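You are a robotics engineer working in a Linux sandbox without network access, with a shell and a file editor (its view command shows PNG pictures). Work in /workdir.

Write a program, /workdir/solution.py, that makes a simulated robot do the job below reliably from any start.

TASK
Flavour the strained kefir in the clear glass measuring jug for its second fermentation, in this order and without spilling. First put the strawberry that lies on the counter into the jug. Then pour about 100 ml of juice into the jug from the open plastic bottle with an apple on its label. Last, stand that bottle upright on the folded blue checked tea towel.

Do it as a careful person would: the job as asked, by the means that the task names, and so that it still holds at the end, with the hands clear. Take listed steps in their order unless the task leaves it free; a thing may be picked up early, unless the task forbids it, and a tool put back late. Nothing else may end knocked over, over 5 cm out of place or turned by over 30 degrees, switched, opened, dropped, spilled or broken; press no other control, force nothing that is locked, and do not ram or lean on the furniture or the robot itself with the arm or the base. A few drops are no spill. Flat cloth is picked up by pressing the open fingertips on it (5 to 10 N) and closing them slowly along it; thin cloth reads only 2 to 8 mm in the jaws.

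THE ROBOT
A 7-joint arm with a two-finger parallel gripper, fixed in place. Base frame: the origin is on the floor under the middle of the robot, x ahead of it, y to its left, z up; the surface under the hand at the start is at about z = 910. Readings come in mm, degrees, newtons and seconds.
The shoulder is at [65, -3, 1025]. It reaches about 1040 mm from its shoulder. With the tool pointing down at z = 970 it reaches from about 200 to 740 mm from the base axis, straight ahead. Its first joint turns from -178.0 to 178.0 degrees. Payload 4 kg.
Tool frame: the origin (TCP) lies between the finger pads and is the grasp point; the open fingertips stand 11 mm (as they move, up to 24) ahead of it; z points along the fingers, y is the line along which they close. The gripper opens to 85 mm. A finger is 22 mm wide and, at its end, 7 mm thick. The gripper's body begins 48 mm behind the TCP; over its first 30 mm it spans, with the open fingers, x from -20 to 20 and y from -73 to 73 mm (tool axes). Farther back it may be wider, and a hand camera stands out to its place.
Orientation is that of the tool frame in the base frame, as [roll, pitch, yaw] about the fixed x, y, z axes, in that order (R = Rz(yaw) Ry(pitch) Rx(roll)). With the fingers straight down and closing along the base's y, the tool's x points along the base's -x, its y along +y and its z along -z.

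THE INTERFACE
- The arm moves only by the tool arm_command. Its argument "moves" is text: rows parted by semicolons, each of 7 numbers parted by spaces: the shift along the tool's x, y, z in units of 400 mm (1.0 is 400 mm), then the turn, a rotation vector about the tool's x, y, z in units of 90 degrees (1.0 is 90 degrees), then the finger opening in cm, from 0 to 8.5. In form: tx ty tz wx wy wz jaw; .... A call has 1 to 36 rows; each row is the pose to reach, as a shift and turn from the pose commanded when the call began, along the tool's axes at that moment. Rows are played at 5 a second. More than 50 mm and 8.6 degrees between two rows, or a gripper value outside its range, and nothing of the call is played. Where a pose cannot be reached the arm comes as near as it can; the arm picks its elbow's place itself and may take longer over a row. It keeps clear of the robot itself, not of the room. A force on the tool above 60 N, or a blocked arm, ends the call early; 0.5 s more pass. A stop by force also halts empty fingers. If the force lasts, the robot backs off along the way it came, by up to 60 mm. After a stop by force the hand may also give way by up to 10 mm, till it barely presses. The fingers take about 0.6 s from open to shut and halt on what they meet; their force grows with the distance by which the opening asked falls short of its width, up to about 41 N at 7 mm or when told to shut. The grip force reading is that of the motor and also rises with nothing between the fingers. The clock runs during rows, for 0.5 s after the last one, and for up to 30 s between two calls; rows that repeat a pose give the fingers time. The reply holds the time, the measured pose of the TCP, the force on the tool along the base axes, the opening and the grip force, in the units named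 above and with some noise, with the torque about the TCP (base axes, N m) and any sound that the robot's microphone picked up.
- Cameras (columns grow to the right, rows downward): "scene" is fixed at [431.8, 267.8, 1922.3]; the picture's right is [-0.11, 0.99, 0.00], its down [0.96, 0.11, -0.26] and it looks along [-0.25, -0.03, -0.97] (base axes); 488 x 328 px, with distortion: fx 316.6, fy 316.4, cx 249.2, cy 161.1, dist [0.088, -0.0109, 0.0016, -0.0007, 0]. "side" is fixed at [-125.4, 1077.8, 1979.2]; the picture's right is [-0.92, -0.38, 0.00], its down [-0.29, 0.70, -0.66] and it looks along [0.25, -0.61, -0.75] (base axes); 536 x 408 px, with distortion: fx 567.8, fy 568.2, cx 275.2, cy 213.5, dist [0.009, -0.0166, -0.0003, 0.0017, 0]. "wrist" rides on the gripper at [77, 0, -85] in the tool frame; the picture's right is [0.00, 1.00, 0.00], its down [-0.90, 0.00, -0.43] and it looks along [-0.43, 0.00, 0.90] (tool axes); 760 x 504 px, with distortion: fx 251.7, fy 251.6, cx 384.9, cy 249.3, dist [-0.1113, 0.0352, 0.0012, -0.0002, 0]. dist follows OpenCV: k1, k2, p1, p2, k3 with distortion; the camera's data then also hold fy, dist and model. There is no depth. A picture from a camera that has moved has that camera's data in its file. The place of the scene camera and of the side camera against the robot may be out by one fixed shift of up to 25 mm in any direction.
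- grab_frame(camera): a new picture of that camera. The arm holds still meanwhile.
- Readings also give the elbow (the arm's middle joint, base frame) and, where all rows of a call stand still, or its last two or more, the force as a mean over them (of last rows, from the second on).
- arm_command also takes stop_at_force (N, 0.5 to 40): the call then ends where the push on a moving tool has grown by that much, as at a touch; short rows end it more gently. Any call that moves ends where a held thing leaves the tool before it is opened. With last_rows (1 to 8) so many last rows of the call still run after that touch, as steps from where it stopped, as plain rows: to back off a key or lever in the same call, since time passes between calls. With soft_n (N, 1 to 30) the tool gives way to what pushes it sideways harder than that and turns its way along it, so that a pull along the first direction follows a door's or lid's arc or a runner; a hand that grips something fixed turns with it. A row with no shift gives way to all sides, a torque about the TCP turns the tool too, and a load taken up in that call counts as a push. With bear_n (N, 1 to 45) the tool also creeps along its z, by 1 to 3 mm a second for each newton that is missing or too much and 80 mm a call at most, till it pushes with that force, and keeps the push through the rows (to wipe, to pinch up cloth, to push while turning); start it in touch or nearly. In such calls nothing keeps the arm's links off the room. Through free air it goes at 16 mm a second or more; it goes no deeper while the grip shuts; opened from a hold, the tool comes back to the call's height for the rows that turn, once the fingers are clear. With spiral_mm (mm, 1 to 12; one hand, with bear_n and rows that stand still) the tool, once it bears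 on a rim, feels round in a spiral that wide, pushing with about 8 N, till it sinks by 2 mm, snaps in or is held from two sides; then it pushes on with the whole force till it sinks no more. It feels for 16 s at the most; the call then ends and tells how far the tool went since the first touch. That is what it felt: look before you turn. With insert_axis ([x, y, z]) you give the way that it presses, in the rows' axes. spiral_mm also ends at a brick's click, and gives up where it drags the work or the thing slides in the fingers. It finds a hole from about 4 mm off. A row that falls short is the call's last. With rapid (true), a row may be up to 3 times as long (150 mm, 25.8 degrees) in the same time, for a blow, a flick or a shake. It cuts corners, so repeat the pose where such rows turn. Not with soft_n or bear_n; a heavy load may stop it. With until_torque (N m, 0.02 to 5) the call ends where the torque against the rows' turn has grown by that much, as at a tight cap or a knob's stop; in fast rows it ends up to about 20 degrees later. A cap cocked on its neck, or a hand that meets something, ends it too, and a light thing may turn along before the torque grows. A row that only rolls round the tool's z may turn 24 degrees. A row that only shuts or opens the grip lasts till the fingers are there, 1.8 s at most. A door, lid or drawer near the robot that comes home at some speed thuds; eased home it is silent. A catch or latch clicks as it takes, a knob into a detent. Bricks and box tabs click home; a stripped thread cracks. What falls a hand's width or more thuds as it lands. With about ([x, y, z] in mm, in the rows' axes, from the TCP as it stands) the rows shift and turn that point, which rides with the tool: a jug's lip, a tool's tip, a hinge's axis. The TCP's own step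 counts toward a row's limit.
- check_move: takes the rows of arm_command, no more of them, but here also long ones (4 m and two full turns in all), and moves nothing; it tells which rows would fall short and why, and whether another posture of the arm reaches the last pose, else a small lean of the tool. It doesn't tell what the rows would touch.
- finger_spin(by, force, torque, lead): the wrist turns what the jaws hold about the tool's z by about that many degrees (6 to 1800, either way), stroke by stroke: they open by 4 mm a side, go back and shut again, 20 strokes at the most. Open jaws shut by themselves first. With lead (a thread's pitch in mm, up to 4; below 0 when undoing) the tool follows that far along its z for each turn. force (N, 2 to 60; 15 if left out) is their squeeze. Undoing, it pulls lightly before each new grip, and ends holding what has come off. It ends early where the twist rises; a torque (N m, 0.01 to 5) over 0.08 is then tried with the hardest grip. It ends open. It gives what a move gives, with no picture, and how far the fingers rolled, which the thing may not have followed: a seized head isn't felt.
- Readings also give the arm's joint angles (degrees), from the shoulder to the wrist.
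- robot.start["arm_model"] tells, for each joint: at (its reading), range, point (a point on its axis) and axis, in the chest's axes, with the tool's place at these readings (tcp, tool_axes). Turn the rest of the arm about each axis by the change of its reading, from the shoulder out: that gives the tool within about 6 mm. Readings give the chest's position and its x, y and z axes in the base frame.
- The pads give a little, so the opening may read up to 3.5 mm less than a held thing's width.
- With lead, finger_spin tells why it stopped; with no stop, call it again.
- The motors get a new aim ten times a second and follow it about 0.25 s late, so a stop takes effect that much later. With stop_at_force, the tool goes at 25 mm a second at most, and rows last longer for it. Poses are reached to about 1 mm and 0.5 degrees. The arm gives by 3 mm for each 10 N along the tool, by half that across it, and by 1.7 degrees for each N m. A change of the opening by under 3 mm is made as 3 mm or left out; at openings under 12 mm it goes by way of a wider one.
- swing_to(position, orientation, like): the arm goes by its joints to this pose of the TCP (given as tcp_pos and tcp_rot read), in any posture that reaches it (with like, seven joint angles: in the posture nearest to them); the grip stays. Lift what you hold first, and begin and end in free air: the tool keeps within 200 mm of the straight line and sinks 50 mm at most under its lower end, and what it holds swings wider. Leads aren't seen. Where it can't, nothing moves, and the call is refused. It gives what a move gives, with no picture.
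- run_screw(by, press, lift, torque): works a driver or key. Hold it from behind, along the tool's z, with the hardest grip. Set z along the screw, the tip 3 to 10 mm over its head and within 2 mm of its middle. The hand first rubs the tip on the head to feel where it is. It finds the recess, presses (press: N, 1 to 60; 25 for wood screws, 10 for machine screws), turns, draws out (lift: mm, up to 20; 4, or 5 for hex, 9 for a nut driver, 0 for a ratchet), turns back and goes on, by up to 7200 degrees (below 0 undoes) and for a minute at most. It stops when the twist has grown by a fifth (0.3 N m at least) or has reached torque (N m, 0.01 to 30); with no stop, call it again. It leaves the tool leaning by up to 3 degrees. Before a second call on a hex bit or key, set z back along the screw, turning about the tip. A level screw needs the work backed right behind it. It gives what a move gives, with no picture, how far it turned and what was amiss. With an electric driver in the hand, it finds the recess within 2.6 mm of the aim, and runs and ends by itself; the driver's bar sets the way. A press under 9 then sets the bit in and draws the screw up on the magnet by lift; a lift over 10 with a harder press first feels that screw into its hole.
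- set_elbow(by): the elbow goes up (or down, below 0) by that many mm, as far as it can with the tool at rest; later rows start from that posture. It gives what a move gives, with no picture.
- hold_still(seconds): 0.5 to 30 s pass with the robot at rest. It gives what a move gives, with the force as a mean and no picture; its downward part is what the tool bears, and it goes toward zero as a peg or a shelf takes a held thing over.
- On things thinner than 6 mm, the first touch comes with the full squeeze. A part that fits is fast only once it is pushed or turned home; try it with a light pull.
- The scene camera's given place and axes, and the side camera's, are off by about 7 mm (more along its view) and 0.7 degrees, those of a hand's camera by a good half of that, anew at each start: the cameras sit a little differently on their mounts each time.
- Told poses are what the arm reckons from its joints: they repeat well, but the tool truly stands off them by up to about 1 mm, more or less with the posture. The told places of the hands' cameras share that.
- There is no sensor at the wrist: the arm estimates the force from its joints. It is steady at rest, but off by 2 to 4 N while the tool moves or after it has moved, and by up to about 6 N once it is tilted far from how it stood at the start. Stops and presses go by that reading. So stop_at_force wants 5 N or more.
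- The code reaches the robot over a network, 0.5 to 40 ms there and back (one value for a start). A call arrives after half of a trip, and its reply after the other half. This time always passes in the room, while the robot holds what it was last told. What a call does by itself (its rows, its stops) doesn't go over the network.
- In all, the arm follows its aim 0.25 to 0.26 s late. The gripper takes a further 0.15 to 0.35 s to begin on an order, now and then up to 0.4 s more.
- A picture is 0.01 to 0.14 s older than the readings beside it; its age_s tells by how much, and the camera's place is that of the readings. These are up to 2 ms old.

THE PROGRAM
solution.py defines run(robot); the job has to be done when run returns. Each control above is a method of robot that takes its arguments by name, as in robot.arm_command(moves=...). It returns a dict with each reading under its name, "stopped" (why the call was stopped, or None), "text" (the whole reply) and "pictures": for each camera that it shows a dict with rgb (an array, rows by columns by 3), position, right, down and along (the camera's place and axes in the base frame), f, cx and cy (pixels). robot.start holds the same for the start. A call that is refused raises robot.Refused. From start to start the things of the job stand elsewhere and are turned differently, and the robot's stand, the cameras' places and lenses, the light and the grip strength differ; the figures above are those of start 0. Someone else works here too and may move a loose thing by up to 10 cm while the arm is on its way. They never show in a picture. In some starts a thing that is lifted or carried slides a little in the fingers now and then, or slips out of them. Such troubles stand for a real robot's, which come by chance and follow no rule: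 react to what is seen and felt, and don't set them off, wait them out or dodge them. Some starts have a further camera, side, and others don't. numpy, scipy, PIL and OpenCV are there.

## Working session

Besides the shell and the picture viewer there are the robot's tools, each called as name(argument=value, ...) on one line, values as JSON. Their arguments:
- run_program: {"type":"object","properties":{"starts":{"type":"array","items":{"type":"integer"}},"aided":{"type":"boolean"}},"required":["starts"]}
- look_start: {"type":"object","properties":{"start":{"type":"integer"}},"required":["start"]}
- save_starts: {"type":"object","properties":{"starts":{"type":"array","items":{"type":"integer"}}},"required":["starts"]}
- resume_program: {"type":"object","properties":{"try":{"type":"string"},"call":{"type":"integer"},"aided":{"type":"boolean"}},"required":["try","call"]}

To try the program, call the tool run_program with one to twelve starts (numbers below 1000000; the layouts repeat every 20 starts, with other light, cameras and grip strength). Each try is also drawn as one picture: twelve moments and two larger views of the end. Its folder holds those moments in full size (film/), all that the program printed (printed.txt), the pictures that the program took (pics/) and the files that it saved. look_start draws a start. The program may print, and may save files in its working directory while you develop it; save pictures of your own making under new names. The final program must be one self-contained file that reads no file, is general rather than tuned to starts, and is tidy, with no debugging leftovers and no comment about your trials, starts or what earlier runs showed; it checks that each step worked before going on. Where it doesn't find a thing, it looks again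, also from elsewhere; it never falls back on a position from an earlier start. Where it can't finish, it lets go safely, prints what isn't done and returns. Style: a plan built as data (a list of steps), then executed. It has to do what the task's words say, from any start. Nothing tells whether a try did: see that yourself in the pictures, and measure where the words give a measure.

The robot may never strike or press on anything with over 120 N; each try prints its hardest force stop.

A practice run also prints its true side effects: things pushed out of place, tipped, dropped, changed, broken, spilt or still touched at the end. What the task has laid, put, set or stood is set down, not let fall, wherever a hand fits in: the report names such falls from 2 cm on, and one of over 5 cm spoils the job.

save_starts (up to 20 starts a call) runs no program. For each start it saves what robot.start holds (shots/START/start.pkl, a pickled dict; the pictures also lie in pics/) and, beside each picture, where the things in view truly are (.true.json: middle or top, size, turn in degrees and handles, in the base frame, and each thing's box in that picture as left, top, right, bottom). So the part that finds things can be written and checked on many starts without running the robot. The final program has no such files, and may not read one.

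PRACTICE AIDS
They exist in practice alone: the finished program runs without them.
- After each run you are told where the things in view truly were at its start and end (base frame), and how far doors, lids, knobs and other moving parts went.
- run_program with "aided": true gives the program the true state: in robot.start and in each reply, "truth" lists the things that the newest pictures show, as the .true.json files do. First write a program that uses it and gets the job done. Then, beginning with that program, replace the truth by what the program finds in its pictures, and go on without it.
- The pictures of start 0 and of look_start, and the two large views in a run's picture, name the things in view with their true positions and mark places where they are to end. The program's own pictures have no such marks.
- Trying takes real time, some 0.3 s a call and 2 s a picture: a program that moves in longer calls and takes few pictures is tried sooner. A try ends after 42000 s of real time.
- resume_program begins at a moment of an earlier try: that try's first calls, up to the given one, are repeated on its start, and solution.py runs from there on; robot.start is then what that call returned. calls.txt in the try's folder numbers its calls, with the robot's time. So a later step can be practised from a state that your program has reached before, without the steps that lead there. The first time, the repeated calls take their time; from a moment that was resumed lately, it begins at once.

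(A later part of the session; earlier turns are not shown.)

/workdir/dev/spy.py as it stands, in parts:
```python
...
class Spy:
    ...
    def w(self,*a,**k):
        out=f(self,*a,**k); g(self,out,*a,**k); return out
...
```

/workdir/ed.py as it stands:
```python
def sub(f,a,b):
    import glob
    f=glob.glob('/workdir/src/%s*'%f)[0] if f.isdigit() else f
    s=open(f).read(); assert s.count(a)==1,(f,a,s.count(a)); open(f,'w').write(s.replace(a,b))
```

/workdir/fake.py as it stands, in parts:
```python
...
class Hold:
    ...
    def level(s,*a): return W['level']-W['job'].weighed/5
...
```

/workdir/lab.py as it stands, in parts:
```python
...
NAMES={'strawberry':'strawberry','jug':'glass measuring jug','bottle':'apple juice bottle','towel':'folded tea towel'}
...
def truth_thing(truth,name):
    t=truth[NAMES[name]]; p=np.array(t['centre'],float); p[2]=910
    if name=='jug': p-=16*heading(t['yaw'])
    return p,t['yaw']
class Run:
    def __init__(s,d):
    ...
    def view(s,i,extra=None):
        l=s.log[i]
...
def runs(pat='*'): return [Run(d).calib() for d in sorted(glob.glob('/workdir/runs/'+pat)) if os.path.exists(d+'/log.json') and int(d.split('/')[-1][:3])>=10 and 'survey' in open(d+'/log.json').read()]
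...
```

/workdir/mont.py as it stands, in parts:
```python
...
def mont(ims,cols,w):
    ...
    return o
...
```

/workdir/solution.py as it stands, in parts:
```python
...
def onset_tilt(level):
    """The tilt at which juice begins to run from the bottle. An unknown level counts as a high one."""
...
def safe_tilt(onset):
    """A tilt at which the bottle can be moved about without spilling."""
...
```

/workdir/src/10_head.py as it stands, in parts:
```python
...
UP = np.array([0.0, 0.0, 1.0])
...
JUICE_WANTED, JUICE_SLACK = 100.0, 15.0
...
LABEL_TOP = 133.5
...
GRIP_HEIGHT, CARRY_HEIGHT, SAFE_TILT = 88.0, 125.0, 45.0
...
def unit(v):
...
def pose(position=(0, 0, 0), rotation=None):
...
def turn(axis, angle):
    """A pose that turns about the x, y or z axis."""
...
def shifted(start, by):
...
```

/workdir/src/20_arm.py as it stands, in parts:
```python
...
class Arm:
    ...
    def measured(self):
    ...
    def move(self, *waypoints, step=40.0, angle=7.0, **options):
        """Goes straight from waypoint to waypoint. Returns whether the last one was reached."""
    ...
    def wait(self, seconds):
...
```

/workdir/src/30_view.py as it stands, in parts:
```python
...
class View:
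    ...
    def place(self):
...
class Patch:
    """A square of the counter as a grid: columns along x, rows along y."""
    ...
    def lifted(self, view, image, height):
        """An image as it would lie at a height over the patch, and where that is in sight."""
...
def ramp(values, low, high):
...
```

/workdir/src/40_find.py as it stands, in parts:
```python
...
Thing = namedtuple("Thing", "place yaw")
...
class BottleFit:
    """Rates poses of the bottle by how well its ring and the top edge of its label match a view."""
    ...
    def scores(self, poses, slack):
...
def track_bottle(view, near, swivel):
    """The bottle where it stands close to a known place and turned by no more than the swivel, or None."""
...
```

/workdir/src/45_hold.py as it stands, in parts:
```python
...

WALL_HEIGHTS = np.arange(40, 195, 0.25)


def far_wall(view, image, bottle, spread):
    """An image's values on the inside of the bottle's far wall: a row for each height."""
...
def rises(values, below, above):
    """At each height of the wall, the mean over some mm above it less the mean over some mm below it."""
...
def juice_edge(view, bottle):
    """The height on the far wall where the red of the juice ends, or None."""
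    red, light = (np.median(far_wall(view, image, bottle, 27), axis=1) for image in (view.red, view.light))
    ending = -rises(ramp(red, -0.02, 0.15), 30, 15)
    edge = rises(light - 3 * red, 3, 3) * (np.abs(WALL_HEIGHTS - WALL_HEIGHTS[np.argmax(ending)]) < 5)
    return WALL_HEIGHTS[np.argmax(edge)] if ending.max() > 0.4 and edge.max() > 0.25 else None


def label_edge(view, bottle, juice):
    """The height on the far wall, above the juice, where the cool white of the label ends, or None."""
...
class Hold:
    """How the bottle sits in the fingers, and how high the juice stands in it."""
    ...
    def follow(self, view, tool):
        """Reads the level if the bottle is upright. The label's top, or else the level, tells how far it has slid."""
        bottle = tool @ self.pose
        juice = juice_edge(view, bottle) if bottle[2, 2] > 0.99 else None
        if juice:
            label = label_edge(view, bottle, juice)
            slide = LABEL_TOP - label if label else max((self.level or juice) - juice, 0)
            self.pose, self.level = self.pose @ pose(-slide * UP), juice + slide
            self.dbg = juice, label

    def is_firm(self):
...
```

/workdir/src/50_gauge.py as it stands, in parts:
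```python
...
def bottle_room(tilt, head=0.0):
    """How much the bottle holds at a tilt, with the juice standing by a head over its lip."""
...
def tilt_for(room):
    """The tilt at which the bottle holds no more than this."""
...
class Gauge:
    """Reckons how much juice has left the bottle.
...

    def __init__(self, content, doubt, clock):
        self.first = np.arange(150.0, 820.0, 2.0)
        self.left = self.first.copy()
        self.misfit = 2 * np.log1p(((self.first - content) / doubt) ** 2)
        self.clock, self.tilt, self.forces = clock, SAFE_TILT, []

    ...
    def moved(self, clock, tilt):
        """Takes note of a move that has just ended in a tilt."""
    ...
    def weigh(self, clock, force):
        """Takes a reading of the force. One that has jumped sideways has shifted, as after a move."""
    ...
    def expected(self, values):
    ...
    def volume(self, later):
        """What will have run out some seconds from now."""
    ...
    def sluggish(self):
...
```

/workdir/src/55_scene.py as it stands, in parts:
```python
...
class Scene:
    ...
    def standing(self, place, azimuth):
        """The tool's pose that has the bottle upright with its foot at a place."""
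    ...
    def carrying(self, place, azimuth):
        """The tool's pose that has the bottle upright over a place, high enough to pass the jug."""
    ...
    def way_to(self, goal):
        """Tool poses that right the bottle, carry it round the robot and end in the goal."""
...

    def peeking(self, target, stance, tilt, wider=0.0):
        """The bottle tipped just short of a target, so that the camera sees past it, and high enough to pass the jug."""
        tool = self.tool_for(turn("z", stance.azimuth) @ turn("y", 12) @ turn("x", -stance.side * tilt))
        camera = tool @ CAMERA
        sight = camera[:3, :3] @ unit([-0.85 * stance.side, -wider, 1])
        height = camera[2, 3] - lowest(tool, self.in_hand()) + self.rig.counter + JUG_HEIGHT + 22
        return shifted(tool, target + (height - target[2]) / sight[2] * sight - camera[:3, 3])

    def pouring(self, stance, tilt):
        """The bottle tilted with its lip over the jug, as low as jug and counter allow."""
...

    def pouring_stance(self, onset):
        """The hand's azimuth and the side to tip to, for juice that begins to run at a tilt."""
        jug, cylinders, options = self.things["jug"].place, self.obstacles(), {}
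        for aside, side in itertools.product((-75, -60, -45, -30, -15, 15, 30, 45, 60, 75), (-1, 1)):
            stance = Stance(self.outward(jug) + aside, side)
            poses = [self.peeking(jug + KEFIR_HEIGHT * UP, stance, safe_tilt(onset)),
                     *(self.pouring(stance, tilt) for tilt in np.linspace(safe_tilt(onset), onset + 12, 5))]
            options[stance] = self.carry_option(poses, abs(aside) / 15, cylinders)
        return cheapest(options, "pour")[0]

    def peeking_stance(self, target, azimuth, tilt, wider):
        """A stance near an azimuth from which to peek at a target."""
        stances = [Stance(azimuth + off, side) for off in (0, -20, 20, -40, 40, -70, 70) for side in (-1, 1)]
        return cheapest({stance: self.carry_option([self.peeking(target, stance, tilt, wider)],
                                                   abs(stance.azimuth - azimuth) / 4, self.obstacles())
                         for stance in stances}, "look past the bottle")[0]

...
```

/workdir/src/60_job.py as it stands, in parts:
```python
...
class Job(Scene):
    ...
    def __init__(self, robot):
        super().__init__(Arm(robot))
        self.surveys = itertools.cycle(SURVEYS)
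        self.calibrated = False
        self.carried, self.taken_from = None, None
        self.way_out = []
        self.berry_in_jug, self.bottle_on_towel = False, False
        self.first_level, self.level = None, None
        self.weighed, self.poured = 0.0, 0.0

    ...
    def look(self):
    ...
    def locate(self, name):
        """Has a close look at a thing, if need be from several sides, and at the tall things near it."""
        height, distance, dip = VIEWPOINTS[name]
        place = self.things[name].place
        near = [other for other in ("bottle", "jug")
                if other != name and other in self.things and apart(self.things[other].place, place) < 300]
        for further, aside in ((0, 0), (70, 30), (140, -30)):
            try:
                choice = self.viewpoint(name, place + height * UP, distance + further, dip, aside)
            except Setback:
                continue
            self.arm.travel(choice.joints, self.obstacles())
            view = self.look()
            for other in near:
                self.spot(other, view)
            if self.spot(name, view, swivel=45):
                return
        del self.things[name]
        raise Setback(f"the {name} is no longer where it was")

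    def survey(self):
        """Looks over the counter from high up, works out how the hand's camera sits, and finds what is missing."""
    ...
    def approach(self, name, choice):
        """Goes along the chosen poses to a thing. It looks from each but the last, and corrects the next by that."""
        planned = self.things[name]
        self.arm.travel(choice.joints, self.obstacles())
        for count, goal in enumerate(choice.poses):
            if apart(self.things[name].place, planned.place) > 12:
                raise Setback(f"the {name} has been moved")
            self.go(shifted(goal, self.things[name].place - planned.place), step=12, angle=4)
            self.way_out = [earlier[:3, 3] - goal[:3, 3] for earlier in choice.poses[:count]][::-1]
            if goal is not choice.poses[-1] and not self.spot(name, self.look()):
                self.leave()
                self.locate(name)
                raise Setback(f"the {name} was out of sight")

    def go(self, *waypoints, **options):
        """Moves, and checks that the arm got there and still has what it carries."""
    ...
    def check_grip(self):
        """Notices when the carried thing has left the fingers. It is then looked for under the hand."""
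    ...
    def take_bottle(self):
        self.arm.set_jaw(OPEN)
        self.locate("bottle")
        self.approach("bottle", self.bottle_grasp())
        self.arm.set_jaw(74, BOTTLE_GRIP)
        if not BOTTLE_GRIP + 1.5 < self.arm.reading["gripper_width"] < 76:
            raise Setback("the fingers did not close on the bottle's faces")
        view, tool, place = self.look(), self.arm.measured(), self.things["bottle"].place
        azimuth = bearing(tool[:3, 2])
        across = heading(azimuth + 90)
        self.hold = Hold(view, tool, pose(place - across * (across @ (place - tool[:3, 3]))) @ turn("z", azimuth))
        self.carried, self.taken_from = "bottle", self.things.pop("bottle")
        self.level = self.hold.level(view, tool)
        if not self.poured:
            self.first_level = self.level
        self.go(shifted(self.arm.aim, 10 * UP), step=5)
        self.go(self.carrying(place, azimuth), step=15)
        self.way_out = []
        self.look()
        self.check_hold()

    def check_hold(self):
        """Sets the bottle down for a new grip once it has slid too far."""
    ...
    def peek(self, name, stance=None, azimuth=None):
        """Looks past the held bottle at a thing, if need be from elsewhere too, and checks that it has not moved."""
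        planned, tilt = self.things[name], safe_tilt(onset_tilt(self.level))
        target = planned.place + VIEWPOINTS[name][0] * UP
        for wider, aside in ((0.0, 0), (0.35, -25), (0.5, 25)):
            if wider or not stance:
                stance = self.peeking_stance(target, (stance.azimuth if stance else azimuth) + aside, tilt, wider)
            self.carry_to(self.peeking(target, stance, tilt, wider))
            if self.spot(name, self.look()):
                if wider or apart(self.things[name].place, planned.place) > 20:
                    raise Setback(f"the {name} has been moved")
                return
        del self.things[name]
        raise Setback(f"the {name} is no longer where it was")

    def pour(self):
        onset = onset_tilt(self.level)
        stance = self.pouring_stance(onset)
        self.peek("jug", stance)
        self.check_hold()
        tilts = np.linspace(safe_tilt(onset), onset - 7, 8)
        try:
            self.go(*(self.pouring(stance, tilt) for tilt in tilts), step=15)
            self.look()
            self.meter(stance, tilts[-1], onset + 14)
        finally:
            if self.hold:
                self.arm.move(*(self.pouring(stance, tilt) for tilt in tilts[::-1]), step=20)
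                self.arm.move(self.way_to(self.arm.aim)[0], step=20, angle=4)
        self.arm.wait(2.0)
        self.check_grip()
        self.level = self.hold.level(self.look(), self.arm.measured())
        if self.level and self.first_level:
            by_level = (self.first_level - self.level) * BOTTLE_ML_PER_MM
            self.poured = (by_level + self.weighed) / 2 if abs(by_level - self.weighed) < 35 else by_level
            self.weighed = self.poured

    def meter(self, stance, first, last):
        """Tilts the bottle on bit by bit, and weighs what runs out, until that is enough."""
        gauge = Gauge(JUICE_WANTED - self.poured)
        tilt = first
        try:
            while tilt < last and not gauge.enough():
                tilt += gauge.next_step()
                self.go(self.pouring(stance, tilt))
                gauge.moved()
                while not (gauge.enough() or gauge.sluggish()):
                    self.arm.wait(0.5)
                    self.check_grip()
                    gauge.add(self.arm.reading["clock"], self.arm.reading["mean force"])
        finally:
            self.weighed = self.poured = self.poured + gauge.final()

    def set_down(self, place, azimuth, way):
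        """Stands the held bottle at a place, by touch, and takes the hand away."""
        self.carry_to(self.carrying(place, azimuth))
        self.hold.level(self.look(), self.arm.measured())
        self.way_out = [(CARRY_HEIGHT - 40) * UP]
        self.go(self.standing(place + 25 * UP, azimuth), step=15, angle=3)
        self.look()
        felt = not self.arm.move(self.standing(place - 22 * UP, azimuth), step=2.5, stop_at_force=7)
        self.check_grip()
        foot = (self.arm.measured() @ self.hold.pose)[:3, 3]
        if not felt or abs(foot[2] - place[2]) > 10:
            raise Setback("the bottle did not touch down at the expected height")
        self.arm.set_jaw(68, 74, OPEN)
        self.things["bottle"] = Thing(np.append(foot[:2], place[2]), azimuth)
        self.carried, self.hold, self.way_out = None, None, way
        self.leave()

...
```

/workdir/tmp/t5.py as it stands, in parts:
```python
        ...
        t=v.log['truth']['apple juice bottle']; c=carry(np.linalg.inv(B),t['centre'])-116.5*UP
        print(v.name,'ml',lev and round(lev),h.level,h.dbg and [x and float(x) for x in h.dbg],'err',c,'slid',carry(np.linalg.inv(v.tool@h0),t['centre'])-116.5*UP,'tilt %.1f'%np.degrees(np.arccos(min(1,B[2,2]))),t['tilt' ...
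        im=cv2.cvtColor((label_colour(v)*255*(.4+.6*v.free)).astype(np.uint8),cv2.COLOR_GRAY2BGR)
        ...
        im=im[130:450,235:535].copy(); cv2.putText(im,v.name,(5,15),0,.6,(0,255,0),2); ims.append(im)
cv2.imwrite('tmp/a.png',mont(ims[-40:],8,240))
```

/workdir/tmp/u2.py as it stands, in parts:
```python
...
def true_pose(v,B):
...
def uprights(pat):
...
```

```bash
cd /workdir; cat > tmp/u9.py <<'E'
import sys; sys.path.insert(0,'/workdir'); sys.path.insert(0,'/workdir/tmp')
from lab import *
from u2 import *
for v,B in uprights(sys.argv[1] if len(sys.argv)>1 else '01[04]*'):
    B=true_pose(v,B); red,light,warm=(np.median(far_wall(v,im,B,27),axis=1) for im in (v.red,v.light,v.warm))
    ending=-rises(ramp(red,-.02,.15),30,15); c=WALL_HEIGHTS[np.argmax(ending)]; near=np.abs(WALL_HEIGHTS-c)<6
    lab_=label_edge(v,B,c); o=133.5-(lab_ or 133.5)
    f=lambda x,s: WALL_HEIGHTS[np.argmax(rises(x,s,s)*near)]+o
    def cen(x,s):
        r=rises(x,s,s)*near; w=np.maximum(r-.4*r.max(),0); return (w@WALL_HEIGHTS)/w.sum()+o
    print('%-10s'%v.name,lab_,*('%s %.1f '%kv for kv in dict(coarse=c+o,red=f(-red,2),warm=f(-warm,2),light=f(light,2),mix=f(light-3*red,3),lw=f(light-warm,3),cmix=cen(light-3*red,2),clw=cen(light-warm,2),clr=cen(light-red,2)).items()))
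E
python3 tmp/u9.py
```

```text
010s0:18   132.75 coarse 109.5  red 110.2  warm 110.8  light 111.8  mix 111.0  lw 111.5  cmix 111.1  clw 111.5  clr 111.4 
010s0:19   133.25 coarse 110.5  red 111.0  warm 111.5  light 112.0  mix 111.5  lw 111.8  cmix 111.6  clw 111.8  clr 111.8 
010s0:22   134.25 coarse 93.0  red 94.0  warm 93.5  light 94.0  mix 94.2  lw 94.0  cmix 94.1  clw 94.0  clr 94.1 
010s0:24   132.75 coarse 53.5  red 52.2  warm 50.8  light 59.2  mix 57.5  lw 49.5  cmix 54.9  clw 52.3  clr 58.8 
010s16:18  None coarse 146.5  red 148.0  warm 150.2  light 150.0  mix 150.0  lw 150.0  cmix 149.9  clw 150.1  clr 150.0 
010s16:19  None coarse 147.8  red 147.5  warm 147.8  light 148.5  mix 148.0  lw 148.2  cmix 147.9  clw 148.2  clr 148.2 
010s16:22  None coarse 133.2  red 133.8  warm 133.5  light 133.8  mix 133.5  lw 133.5  cmix 133.7  clw 133.6  clr 133.7 
010s16:24  None coarse 133.0  red 133.2  warm 133.0  light 133.5  mix 133.2  lw 133.2  cmix 132.9  clw 132.9  clr 133.2 
010s8:18   131.5 coarse 110.8  red 111.5  warm 112.0  light 112.8  mix 112.5  lw 112.8  cmix 112.4  clw 112.7  clr 112.7 
010s8:19   132.75 coarse 110.8  red 111.0  warm 111.2  light 111.2  mix 111.5  lw 111.5  cmix 111.4  clw 111.4  clr 111.4 
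010s8:22   132.5 coarse 89.0  red 90.0  warm 89.5  light 89.8  mix 90.0  lw 89.8  cmix 89.9  clw 89.8  clr 89.9 
010s8:24   130.5 coarse 90.2  red 90.0  warm 90.0  light 90.5  mix 90.5  lw 90.5  cmix 90.4  clw 90.4  clr 90.5 
014s1:14   133.25 coarse 120.2  red 121.0  warm 121.5  light 123.0  mix 122.2  lw 122.8  cmix 122.1  clw 122.7  clr 122.7 
014s1:15   133.75 coarse 119.5  red 120.8  warm 121.2  light 123.2  mix 122.5  lw 123.0  cmix 122.3  clw 122.9  clr 123.0 
014s1:18   133.5 coarse 96.2  red 97.2  warm 96.8  light 97.2  mix 97.2  lw 97.2  cmix 97.3  clw 97.2  clr 97.3 
014s1:20   133.25 coarse 100.0  red 100.5  warm 99.8  light 99.8  mix 100.0  lw 99.8  cmix 100.0  clw 99.8  clr 99.9 
014s1:21   None coarse 95.5  red 96.8  warm 96.8  light 101.0  mix 101.0  lw 100.8  cmix 100.6  clw 100.5  clr 100.5 
014s16:14  None coarse 141.5  red 146.5  warm 147.0  light 147.2  mix 143.8  lw 147.2  cmix 144.6  clw 145.2  clr 144.6 
014s16:15  None coarse 145.2  red 145.2  warm 145.2  light 145.2  mix 145.2  lw 145.2  cmix 145.3  clw 145.2  clr 145.2 
014s16:18  None coarse 145.5  red 145.8  warm 145.5  light 145.5  mix 145.5  lw 145.0  cmix 145.5  clw 145.3  clr 145.4 
014s16:20  None coarse 145.8  red 145.8  warm 145.5  light 149.2  mix 145.5  lw 145.2  cmix 145.6  clw 145.5  clr 145.6 
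014s16:21  None coarse 144.2  red 144.5  warm 144.5  light 149.0  mix 144.5  lw 144.2  cmix 144.5  clw 144.5  clr 144.7 
014s8:14   132.0 coarse 108.8  red 109.8  warm 110.2  light 112.5  mix 110.2  lw 111.8  cmix 110.4  clw 111.5  clr 111.5 
014s8:15   132.5 coarse 110.0  red 110.2  warm 110.0  light 112.8  mix 110.5  lw 111.5  cmix 110.5  clw 111.2  clr 111.8 
014s8:18   133.25 coarse 86.0  red 86.8  warm 87.0  light 88.2  mix 87.8  lw 88.0  cmix 87.6  clw 88.0  clr 88.1 
014s8:20   133.0 coarse 86.2  red 86.5  warm 86.5  light 88.5  mix 86.8  lw 87.0  cmix 86.9  clw 87.0  clr 87.4 
014s8:21   133.25 coarse 55.2  red 55.0  warm 55.2  light 40.2  mix 54.5  lw 54.2  cmix 54.7  clw 55.1  clr 56.7 
014s9:32   132.5 coarse 121.8  red 125.0  warm 125.2  light 127.2  mix 125.2  lw 126.8  cmix 125.1  clw 126.0  clr 126.3 
014s9:33   133.25 coarse 120.8  red 123.8  warm 124.2  light 125.8  mix 124.5  lw 125.5  cmix 124.1  clw 125.1  clr 125.5 
014s9:36   131.5 coarse 118.8  red 120.2  warm 120.5  light 122.0  mix 120.5  lw 121.0  cmix 120.6  clw 121.1  clr 121.1 
014s9:38   131.75 coarse 118.5  red 120.0  warm 120.2  light 120.8  mix 120.2  lw 120.8  cmix 120.3  clw 120.6  clr 120.8 
014s9:39   None coarse 116.0  red 117.8  warm 117.8  light 119.0  mix 118.2  lw 118.2  cmix 118.2  clw 118.5  clr 118.7 
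```

```bash
cd /workdir; python3 - <<'E'
from ed import sub
sub('45','''    """The height on the far wall where the red of the juice ends, or None."""
    red, light = (np.median(far_wall(view, image, bottle, 27), axis=1) for image in (view.red, view.light))
    ending = -rises(ramp(red, -0.02, 0.15), 30, 15)
    edge = rises(light - 3 * red, 3, 3) * (np.abs(WALL_HEIGHTS - WALL_HEIGHTS[np.argmax(ending)]) < 5)
    return WALL_HEIGHTS[np.argmax(edge)] if ending.max() > 0.4 and edge.max() > 0.25 else None
''','''    """The height on the far wall where the dark red juice ends, against the label or the room, or None."""
    red, warm, light = (np.median(far_wall(view, image, bottle, 27), axis=1)
                        for image in (view.red, view.warm, view.light))
    ending = -rises(ramp(red, -0.02, 0.15), 30, 15)
    ending += (WALL_HEIGHTS < LABEL_TOP) * rises(ramp(light - warm - np.median(light[:200]), 0.3, 0.8), 30, 5)
    edge = rises(light - warm, 3, 3) * (np.abs(WALL_HEIGHTS - WALL_HEIGHTS[np.argmax(ending)]) < 6)
    height = WALL_HEIGHTS[np.argmax(edge)]
    view.dbg = ending.max(), edge.max(), ending[np.abs(WALL_HEIGHTS - height) > 20].max()
    return height + MENISCUS * (height > LABEL_TOP) if ending.max() > 0.4 and edge.max() > 0.25 else None
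''')
sub('45','WALL_HEIGHTS = np.arange(40, 195, 0.25)\n','WALL_HEIGHTS = np.arange(40, 195, 0.25)\nMENISCUS = 3.0\n')
sub('tmp/t5.py',"'err',c,","np.round(v.dbg,2).tolist(),'err',c,")
E
python3 tmp/t5.py | cut -c1-120
```

```text
010s0:18 ml 500 111.5 [111.25, 133.25] [1.6799999475479126, 0.9599999785423279, 0.5] err [0.  0.  0.8] slid [0.  0.  0.5
010s0:19 ml 500 111.5 [111.25, 133.25] [1.840000033378601, 1.0299999713897705, 0.3700000047683716] err [-0.5  0.2  0.4] 
010s0:22 ml 420 94.0 [89.75, 129.25] [1.8799999952316284, 0.9900000095367432, 0.5899999737739563] err [-0.3 -0.1 -0.5] s
010s0:24 ml 428 95.75 [95.5, 133.25] [1.6100000143051147, 0.8899999856948853, 0.699999988079071] err [-0.1 -0.3  0.5] sl
010s16:18 ml 687 152.5 [152.5, None] [0.8700000047683716, 1.100000023841858, 0.15000000596046448] err [ 0.   0.  -0.5] s
010s16:19 ml 687 152.5 [150.75, None] [0.8899999856948853, 0.5, 0.2800000011920929] err [-0.2  0.1  1.5] slid [-0.2  0.1
010s16:22 ml 621 137.75 [137.75, None] [1.5199999809265137, 1.0099999904632568, 0.3400000035762787] err [0.  0.1 1.3] sl
010s16:24 ml 621 137.75 [137.75, None] [1.2699999809265137, 0.5400000214576721, 0.5199999809265137] err [0.3 0.2 1.2] sl
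010s8:18 ml 505 112.5 [111.25, 132.25] [1.7599999904632568, 0.9800000190734863, 0.5] err [-0.   0.   1.8] slid [-0.   0.
010s8:19 ml 499 111.25 [97.5, 119.75] [1.9299999475479126, 1.100000023841858, 0.3199999928474426] err [-1.9  0.7  2.6] s
010s8:22 ml 407 91.25 [89.75, 132.0] [1.8600000143051147, 0.8399999737739563, 0.5699999928474426] err [ 3.3  0.5 -1.4] s
010s8:24 ml 415 93.0 [93.25, 133.75] [1.5399999618530273, 0.7599999904632568, 0.6200000047683716] err [ 6.9  0.1 -2.2] s
011s1:22 ml 553 123.0 [122.25, 132.75] [1.8700000047683716, 1.0800000429153442, 0.17000000178813934] err [0.  0.  1.3] s
011s1:23 ml 549 122.0 [87.25, 98.75] [1.559999942779541, 0.6600000262260437, 0.8199999928474426] err [ 1.5 -0.8 -0.2] sl
014s1:14 ml 556 123.5 [123.0, 133.0] [1.8600000143051147, 0.7599999904632568, 0.20999999344348907] err [0. 0. 1.] slid [
014s1:15 ml 556 123.5 [123.75, 133.75] [1.809999942779541, 0.8399999737739563, 0.1599999964237213] err [-0.  -0.   0.4] 
014s1:18 ml 432 96.75 [94.0, 130.75] [1.899999976158142, 1.1100000143051147, 0.5699999928474426] err [-0.8 -0.5  0.4] sl
014s1:20 ml 446 99.75 [98.0, 131.75] [1.649999976158142, 0.8600000143051147, 0.5799999833106995] err [-0.9 -0.8  1.1] sl
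014s1:21 ml 447 100.0 [100.0, None] [1.340000033378601, 0.8299999833106995, 0.3700000047683716] err [-1.9 -0.3  1.4] sli
014s16:14 ml 680 150.75 [150.75, None] [0.8299999833106995, 0.3400000035762787, 0.25999999046325684] err [ 0.  -0.   0.5
014s16:15 ml 680 150.75 [147.75, None] [0.8600000143051147, 0.5400000214576721, 0.4099999964237213] err [-0.2  0.8  2.5]
014s16:18 ml 682 151.25 [151.25, None] [0.8899999856948853, 0.46000000834465027, 0.3799999952316284] err [0.2 0.3 2.8] s
014s16:20 ml 683 151.5 [151.5, None] [0.9399999976158142, 0.7599999904632568, 0.3400000035762787] err [0.  0.4 3. ] slid
014s16:21 ml 683 151.5 [151.25, None] [0.9300000071525574, 0.8600000143051147, 0.28999999165534973] err [0.7 0.  3.6] sl
014s8:14 ml 501 111.75 [110.75, 132.5] [1.600000023841858, 0.7099999785423279, 0.1899999976158142] err [ 0.  -0.   1.5] 
014s8:15 ml 500 111.5 [111.25, 133.25] [1.8600000143051147, 0.800000011920929, 0.10999999940395355] err [-0.2 -0.1  1.3]
014s8:18 ml 391 87.75 [87.75, 133.5] [1.8200000524520874, 0.9700000286102295, 0.5199999809265137] err [-0.8  0.1  0.7] s
014s8:20 ml 384 86.25 [84.25, 131.5] [1.7400000095367432, 0.7099999785423279, 0.6800000071525574] err [-1.2  0.6  0.9] s
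014s8:21 ml 392 88.0 [81.75, 127.25] [1.25, 0.7099999785423279, 0.75] err [-2.2 -0.2  0.9] slid [-2.2 -0.2 -8.6] tilt 0.
014s9:32 ml 570 126.75 [125.25, 132.0] [1.6200000047683716, 0.4099999964237213, 0.30000001192092896] err [0. 0. 1.] slid
014s9:33 ml 566 125.75 [127.0, 134.75] [1.7100000381469727, 0.46000000834465027, 0.1599999964237213] err [0.  0.2 0.3] s
014s9:36 ml 535 119.0 [119.25, 133.75] [1.8200000524520874, 0.7200000286102295, 0.17000000178813934] err [-0.2 -0.5  0.2
014s9:38 ml 543 120.75 [119.25, 132.0] [1.8300000429153442, 0.5600000023841858, 0.1899999976158142] err [ 0.  -0.7  1.8]
014s9:39 ml 536 119.25 [120.75, 135.0] [1.6699999570846558, 0.6399999856948853, 0.23000000417232513] err [ 0.3 -0.9  0.5
012s1:0 ml 554 123.25 [123.0, 133.25] [1.8600000143051147, 0.9900000095367432, 0.1599999964237213] err [0.  0.  0.8] sli
012s1:1 ml 559 124.25 [89.5, 98.75] [1.850000023841858, 0.9200000166893005, 0.3499999940395355] err [ 4.4  0.2 -5.2] sli
013s1:0 ml 549 122.0 [121.5, 133.0] [1.940000057220459, 1.090000033378601, 0.2800000011920929] err [0. 0. 0.] slid [ 0. 
013s1:1 ml 553 123.0 [117.5, 128.0] [1.909999966621399, 1.0700000524520874, 0.14000000059604645] err [-0.4  0.3  0.5] sl
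013s1:2 ml 551 122.5 [122.25, 133.25] [1.909999966621399, 1.090000033378601, 0.1599999964237213] err [0.4 0.5 0.4] slid 
```

```bash
cd /workdir; python3 - <<'E'
from ed import sub
sub('45','''    view.dbg = ending.max(), edge.max(), ending[np.abs(WALL_HEIGHTS - height) > 20].max()
''','')
sub('45','''            self.dbg = juice, label
''','')
sub('60','''        self.first_level, self.level = None, None
''','''        self.first_content = None
''')
sub('60','''        view, tool, place = self.look(), self.arm.measured(), self.things["bottle"].place
''','''        tool, place = self.arm.measured(), self.things["bottle"].place
''')
sub('60','Hold(view, tool, pose(','Hold(tool, pose(')
sub('60','''        self.level = self.hold.level(view, tool)
        if not self.poured:
            self.first_level = self.level
        self.go(shifted(self.arm.aim, 10 * UP), step=5)
        self.go(self.carrying(place, azimuth), step=15)
        self.way_out = []
        self.look()
        self.check_hold()
''','''        self.look()
        self.go(shifted(self.arm.aim, 10 * UP), step=5)
        self.go(self.carrying(place, azimuth), step=15)
        self.way_out = []
        self.look()
        if not self.weighed:
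            self.first_content = self.hold.content
        self.check_hold()
''')
sub('60','''planned, tilt = self.things[name], safe_tilt(onset_tilt(self.level))''','''planned = self.things[name]''')
sub('60','''+ aside, tilt, wider)''','''+ aside, wider)''')
sub('60','''self.peeking(target, stance, tilt, wider)''','''self.peeking(target, stance, wider)''')
s=open('src/60_job.py').read()
a=s.index('    def pour(self):'); b=s.index('    def set_down')
s=s[:a]+'''    def pour(self):
        """Pours by weight, then checks by the level in the righted bottle. Too little leads to another pour."""
        content, doubt = (self.hold.content, 30) if self.hold.level else (600 - self.poured, 80)
        stance = self.pouring_stance(tilt_for(content - 220))
        self.peek("jug", stance)
        tilts = np.linspace(SAFE_TILT, tilt_for(content + 2 * doubt), 8)
        self.hold.level = None
        try:
            self.go(*(self.pouring(stance, tilt) for tilt in tilts), step=15)
            self.meter(stance, Gauge(content, doubt, tilts[-1], self.arm.reading["clock"]))
        finally:
            if self.hold:
                self.arm.move(*(self.pouring(stance, tilt) for tilt in tilts[::-1]), step=20)
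                self.arm.move(self.way_to(self.arm.aim)[0], step=20, angle=4)
        self.arm.wait(2.0)
        self.check_grip()
        self.look()
        if self.first_content and self.hold.level:
            self.poured = (self.weighed + self.first_content - self.hold.content) / 2
        self.check_hold()

    def meter(self, stance, gauge):
        """Tilts the bottle on whenever the flow is slow, until the gauge tells that enough has run out."""
        wanted = JUICE_WANTED - self.poured
        try:
            while gauge.volume(1.0) < wanted and gauge.tilt < TILTS.max():
                if gauge.sluggish():
                    tilt = tilt_for(bottle_room(gauge.tilt) - np.clip(wanted - gauge.volume(0), 20, 45))
                    self.go(self.pouring(stance, tilt))
                    gauge.moved(self.arm.reading["clock"], tilt)
                self.arm.wait(0.5)
                self.check_grip()
                gauge.weigh(self.arm.reading["clock"], self.arm.reading["mean force"])
        finally:
            self.weighed += gauge.volume(0.5)
            self.poured += gauge.volume(0.5)

'''+s[b:]
s=s.replace('''        self.hold.level(self.look(), self.arm.measured())
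        self.way_out = [(CARRY_HEIGHT - 40) * UP]
        self.go(self.standing(place + 25 * UP, azimuth), step=15, angle=3)
        self.look()
        felt = not self.arm.move(self.standing(place - 22 * UP, azimuth), step=2.5, stop_at_force=7)
''','''        self.look()
        self.way_out = [(CARRY_HEIGHT - 40) * UP]
        self.go(self.standing(place + 30 * UP, azimuth), step=15, angle=3)
        self.look()
        felt = not self.arm.move(self.standing(place - 22 * UP, azimuth), step=2.5, stop_at_force=7)
''').replace('abs(foot[2] - place[2]) > 10','abs(foot[2] - place[2]) > 14')
open('src/60_job.py','w').write(s)
sub('50','def __init__(self, content, doubt, clock):','def __init__(self, content, doubt, tilt, clock):')
sub('50','clock, SAFE_TILT, []','clock, tilt, []')
sub('55','def peeking(self, target, stance, tilt, wider=0.0):','def peeking(self, target, stance, wider=0.0):')
sub('55','-stance.side * tilt))\n        camera','-stance.side * SAFE_TILT))\n        camera')
sub('55','''    def pouring_stance(self, onset):
        """The hand's azimuth and the side to tip to, for juice that begins to run at a tilt."""''','''    def pouring_stance(self, last_tilt):
        """The hand's azimuth and the side to tip to."""''')
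sub('55','stance, safe_tilt(onset)),','stance),')
sub('55','np.linspace(safe_tilt(onset), onset + 12, 5)','np.linspace(SAFE_TILT, last_tilt + 3, 5)')
sub('55','def peeking_stance(self, target, azimuth, tilt, wider):','def peeking_stance(self, target, azimuth, wider):')
sub('55','self.peeking(target, stance, tilt, wider)','self.peeking(target, stance, wider)')
E
cat > tmp/g1.py <<'E'
import sys,re; sys.path.insert(0,'/workdir')
from lab import *
def series(d):
    out=[]
    for l in open(f'/workdir/runs/{d}/printed.txt'):
        m=re.match(r'\d+ (arm_c|hold_) \S*meter\S* t (\S+) (\[.*?\]) F (\[.*?\])',l)
        if m: out.append((m[1],float(m[2]),eval(m[4])))
    return out
for d,content,t0,steps,true in (('014_start1',556,72.4,[2]*9,'110-124'),('014_start8',500,74.55,[2,2,2,2,2],109),('014_start16',680,47.425,[2]*10+[1],0),('014_start9',568,58.01,[2]*10+[1],30)):
  for WEIR,off in ((.5,0),(.35,0),(.7,0),(.5,60),(.5,-60)):
    S=series(d); g=Gauge(content+off,30,t0,S[0][1]-.8); tilt=t0; k=0; tr=[]
    for kind,t,F in S:
        if kind=='arm_c': tilt+=steps[k]; k+=1; g.moved(t,tilt)
        else: g.weigh(t,F); tr.append('%.0f'%g.volume(0))
    print(d,WEIR,off,'true',true,'-> %.0f'%g.volume(.5),'first %.0f'%g.expected(g.first),*tr[-16:])
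E
python3 tmp/g1.py
```

```text
014_start1 0.5 0 true 110-124 -> 98 first 571 0 7 13 17 20 45 58 67 74 80 85 88 91 94 96 97
014_start1 0.35 0 true 110-124 -> 98 first 571 0 7 13 17 20 45 58 67 74 80 85 88 91 94 96 97
014_start1 0.7 0 true 110-124 -> 98 first 571 0 7 13 17 20 45 58 67 74 80 85 88 91 94 96 97
014_start1 0.5 60 true 110-124 -> 114 first 587 5 21 26 29 30 58 72 82 89 95 100 104 107 110 112 114
014_start1 0.5 -60 true 110-124 -> 98 first 571 0 0 3 8 13 33 55 66 74 80 84 88 91 94 96 98
014_start8 0.5 0 true 109 -> 104 first 522 0 1 1 1 11 17 26 34 39 43 46 70 82 91 97 102
014_start8 0.35 0 true 109 -> 104 first 522 0 1 1 1 11 17 26 34 39 43 46 70 82 91 97 102
014_start8 0.7 0 true 109 -> 104 first 522 0 1 1 1 11 17 26 34 39 43 46 70 82 91 97 102
014_start8 0.5 60 true 109 -> 122 first 541 0 8 9 7 28 32 44 51 56 60 63 88 100 109 115 120
014_start8 0.5 -60 true 109 -> 106 first 524 0 0 0 0 1 4 18 32 39 44 47 71 84 93 99 104
014_start16 0.5 0 true 0 -> 1 first 682 0 0 0 0 0 0 0 0 0 0 0 0 0 0 1 1
014_start16 0.35 0 true 0 -> 1 first 682 0 0 0 0 0 0 0 0 0 0 0 0 0 0 1 1
014_start16 0.7 0 true 0 -> 1 first 682 0 0 0 0 0 0 0 0 0 0 0 0 0 0 1 1
014_start16 0.5 60 true 0 -> 9 first 752 0 0 0 0 0 0 1 1 0 1 1 5 2 3 8 9
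014_start16 0.5 -60 true 0 -> 0 first 621 0 0 0 0 0 0 0 0 0 0 0 0 0 0 0 0
014_start9 0.5 0 true 30 -> 17 first 596 0 0 0 0 0 0 0 0 0 0 0 2 2 7 12 17
014_start9 0.35 0 true 30 -> 17 first 596 0 0 0 0 0 0 0 0 0 0 0 2 2 7 12 17
014_start9 0.7 0 true 30 -> 17 first 596 0 0 0 0 0 0 0 0 0 0 0 2 2 7 12 17
014_start9 0.5 60 true 30 -> 31 first 616 0 0 0 0 0 1 0 0 6 5 5 12 16 23 27 30
014_start9 0.5 -60 true 30 -> 6 first 532 0 0 0 0 0 0 0 0 0 0 0 0 0 1 2 6
```

```bash
cd /workdir; cat > tmp/t7.py <<'E'
import sys; sys.path.insert(0,'/workdir')
from lab import *
def rate(v,f): return BottleFit(v).scores((pose(f.place)@turn('z',f.yaw))[None],2.5)[0]
for r in runs(sys.argv[1] if len(sys.argv)>1 else '01*'):
    out=[]
    for i,l in enumerate(r.log):
        if l.get('held') is None and l.get('carried')!='bottle' and ('take_bottle' in l['who'] or 'grasp_bottle' in l['who'] or l['who'][0]=='stand_bottle') and l['jaw']>80:
            v=r.view(i); p,yaw=truth_thing(l['truth'],'bottle'); p[2]=l['truth'][NAMES['bottle']]['centre'][2]-116.5
            f=track_bottle(v,Thing(p+(3,-3,0),yaw),0); G=[track_bottle(v,Thing(p+(3,-3,0),yaw+o),45) for o in (0,23,41)]
            out.append('%d%s '%(i,l['who'][0][0])+(' '.join('%.0f'%x for x in (f.place-p)[:2])+' s%.2f'%rate(v,f) if f else 'NONE')+' ('+' '.join('%.0f'%((g.yaw-yaw+45)%90-45) if g else '-' for g in G)+')')
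    print(r.d[-12:],' | '.join(out))
E
python3 tmp/t7.py
```

```text
s/010_start0 13v -2 -1 s0.94 (1 -1 -1) | 14g -1 0 s0.92 (-2 -1 -1) | 15g -1 0 s1.14 (-4 -4 -4) | 16g -1 -1 s1.40 (-3 -3 -3) | 17g -0 1 s0.70 (0 -1 -1) | 25s -1 0 s0.96 (7 5 5)
/010_start16 13v 0 1 s0.68 (2 2 2) | 14g -0 0 s0.65 (1 4 4) | 15g -0 -0 s0.68 (-0 -0 -0) | 16g -0 0 s0.65 (-2 -2 -2) | 17g -0 -0 s0.48 (1 1 1) | 25s 1 1 s0.43 (31 42 42)
s/010_start8 13v -2 -1 s0.99 (0 1 1) | 14g -2 -1 s0.83 (-1 -1 -1) | 15g -2 -1 s1.13 (-2 -3 -3) | 16g -3 -1 s1.27 (-2 -3 -3) | 17g 0 -1 s0.61 (-0 -2 -2) | 25s 1 -2 s0.90 (3 7 7)
s/011_start1 10l 0 -1 s0.66 (0 0 0) | 11a -3 -0 s0.32 (-8 -9 -9) | 12l -1 -1 s0.65 (0 1 1) | 13a -3 0 s0.32 (-9 -21 -21) | 14a -3 0 s0.37 (-21 -22 -22) | 15l -1 -1 s0.70 (-1 -0 -0) | 16a NONE (-17 -17 -17) | 17a -3 -0 s0.39 (-23 -23 -23) | 18l -0 -1 s0.65 (0 1 1) | 19a -1 -1 s0.55 (-3 -3 -3) | 20a -1 -1 s0.53 (-0 4 4) | 21a -0 -2 s0.50 (40 40 40) | 26l NONE (- - -) | 27l NONE (- - -) | 28l NONE (- - -) | 29l NONE (- - -) | 30l NONE (- - -) | 31l NONE (- - -) | 32l NONE (- - -) | 33l NONE (- - -)
s/011_start9 
s/014_start1 10l 0 -1 s0.65 (1 1 1) | 11a NONE (39 39 39) | 12a NONE (-41 -38 -38) | 13a NONE (-42 -41 -41) | 22s -1 -1 s0.42 (-8 -0 -0)
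/014_start16 10l 0 0 s0.68 (1 1 1) | 11a -1 -0 s0.72 (0 1 1) | 12a -1 -0 s0.59 (1 1 1) | 13a -1 -1 s0.68 (0 -0 -0) | 22s NONE (- - -)
s/014_start8 10l -2 -1 s0.91 (2 3 3) | 11a -2 -1 s0.82 (-1 -1 -1) | 12a -2 -2 s0.96 (-6 -10 -10) | 13a -2 -2 s0.80 (-3 -3 -3) | 22s -0 -2 s0.59 (0 1 1)
s/014_start9 28l -0 -1 s0.37 (-0 42 42) | 29a 0 1 s0.53 (-32 -29 -29) | 30a 0 1 s0.56 (-1 -14 -14) | 31a -0 2 s0.49 (7 2 2) | 40s NONE (- - -)
```

```bash
cd /workdir; cat > tmp/y1.py <<'E'
import sys; sys.path.insert(0,'/workdir')
from lab import *
V=[]
for r in runs(sys.argv[1] if len(sys.argv)>1 else '01*'):
    for i,l in enumerate(r.log):
        if l.get('held') is None and l.get('carried')!='bottle' and ('take_bottle' in l['who'] or 'grasp_bottle' in l['who'] or l['who'][0]=='stand_bottle' or 'view_bottle' in l['who']) and l['jaw']>80 and l['truth'][NAMES['bottle']]['tilt']<5:
            v=r.view(i); p,yaw=truth_thing(l['truth'],'bottle'); p[2]=l['truth'][NAMES['bottle']]['centre'][2]-116.5
            V.append((v,p,yaw))
def yaw_of(view,place):
    patch=Patch(place,70,1.0,place[2])
    img=cv2.GaussianBlur(ramp(view.red,-.05,.15)*ramp(view.red-view.yellow,-.35,-.1),(0,0),1.0)
    juice,seen=patch.lifted(view,img,LABEL_TOP)
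    juice=cv2.GaussianBlur(juice,(0,0),2.0)
    slope=cv2.Sobel(juice,-1,1,0)+1j*cv2.Sobel(juice,-1,0,1)
    out=(patch.points-place)@[1,1j,0]
    w=np.abs(slope)**2*seen*(np.abs(out)<62)*((slope*out.conj()).real<0)
    tot=(w*np.exp(4j*np.angle(slope))).sum()/w.sum()
    return np.degrees(np.angle(tot))/4,abs(tot),juice,w
ims=[]
for v,p,yaw in V:
    y,c,j,w=yaw_of(v,p+(1,-1,0)); e=(y-yaw+45)%90-45
    print(v.name,v.log['who'][0][:4],'dip %.0f err %.0f conf %.2f'%(np.degrees(np.arcsin(unit(v.place-p-LABEL_TOP*UP)[2])),e,c))
    im=np.dstack([j,j,np.maximum(j,w/w.max())]); im=cv2.resize((im*255).astype(np.uint8),(200,200)); cv2.putText(im,v.name+' %.0f'%e,(3,14),0,.5,(0,255,0)); ims.append(im)
cv2.imwrite('tmp/a.png',mont(ims,10,200))
E
python3 tmp/y1.py | paste - - -
```

```text
010s0:13 view dip 50 err 1 conf 0.44	010s0:14 gras dip 48 err 1 conf 0.39	010s0:15 gras dip 31 err 1 conf 0.38
010s0:16 gras dip 36 err 0 conf 0.47	010s0:17 gras dip 47 err -2 conf 0.51	010s0:25 stan dip 49 err -6 conf 0.23
010s16:13 view dip 51 err 2 conf 0.43	010s16:14 gras dip 60 err -3 conf 0.20	010s16:15 gras dip 57 err -1 conf 0.29
010s16:16 gras dip 58 err -3 conf 0.28	010s16:17 gras dip 61 err 4 conf 0.25	010s16:25 stan dip 53 err -5 conf 0.27
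010s8:13 view dip 50 err -2 conf 0.42	010s8:14 gras dip 47 err 1 conf 0.39	010s8:15 gras dip 30 err 3 conf 0.35
010s8:16 gras dip 35 err 2 conf 0.42	010s8:17 gras dip 45 err -2 conf 0.48	010s8:25 stan dip 49 err 3 conf 0.19
011s1:10 loca dip 50 err 0 conf 0.42	011s1:11 appr dip 66 err 10 conf 0.22	011s1:12 loca dip 49 err -2 conf 0.41
011s1:13 appr dip 66 err 10 conf 0.23	011s1:14 appr dip 64 err 12 conf 0.38	011s1:15 loca dip 49 err -2 conf 0.43
011s1:16 appr dip 66 err 8 conf 0.24	011s1:17 appr dip 63 err 14 conf 0.39	011s1:18 loca dip 49 err -2 conf 0.41
011s1:19 appr dip 59 err -1 conf 0.35	011s1:20 appr dip 55 err -1 conf 0.35	011s1:21 appr dip 57 err -2 conf 0.41
014s1:10 loca dip 49 err -0 conf 0.42	014s1:11 appr dip 55 err 2 conf 0.33	014s1:12 appr dip 50 err 0 conf 0.32
014s1:13 appr dip 50 err 1 conf 0.39	014s1:22 stan dip 69 err 2 conf 0.25	014s16:10 loca dip 50 err 3 conf 0.45
014s16:11 appr dip 55 err -0 conf 0.24	014s16:12 appr dip 51 err 1 conf 0.30	014s16:13 appr dip 50 err 3 conf 0.30
014s16:22 stan dip 69 err -1 conf 0.13	014s8:10 loca dip 49 err -0 conf 0.40	014s8:11 appr dip 41 err 2 conf 0.46
014s8:12 appr dip 20 err -17 conf 0.07	014s8:13 appr dip 23 err -0 conf 0.42	014s8:22 stan dip 64 err 12 conf 0.06
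014s9:28 loca dip 49 err -1 conf 0.49	014s9:29 appr dip 62 err -2 conf 0.33	014s9:30 appr dip 60 err 0 conf 0.35
014s9:31 appr dip 51 err 0 conf 0.43	014s9:40 stan dip 64 err 3 conf 0.28	
```

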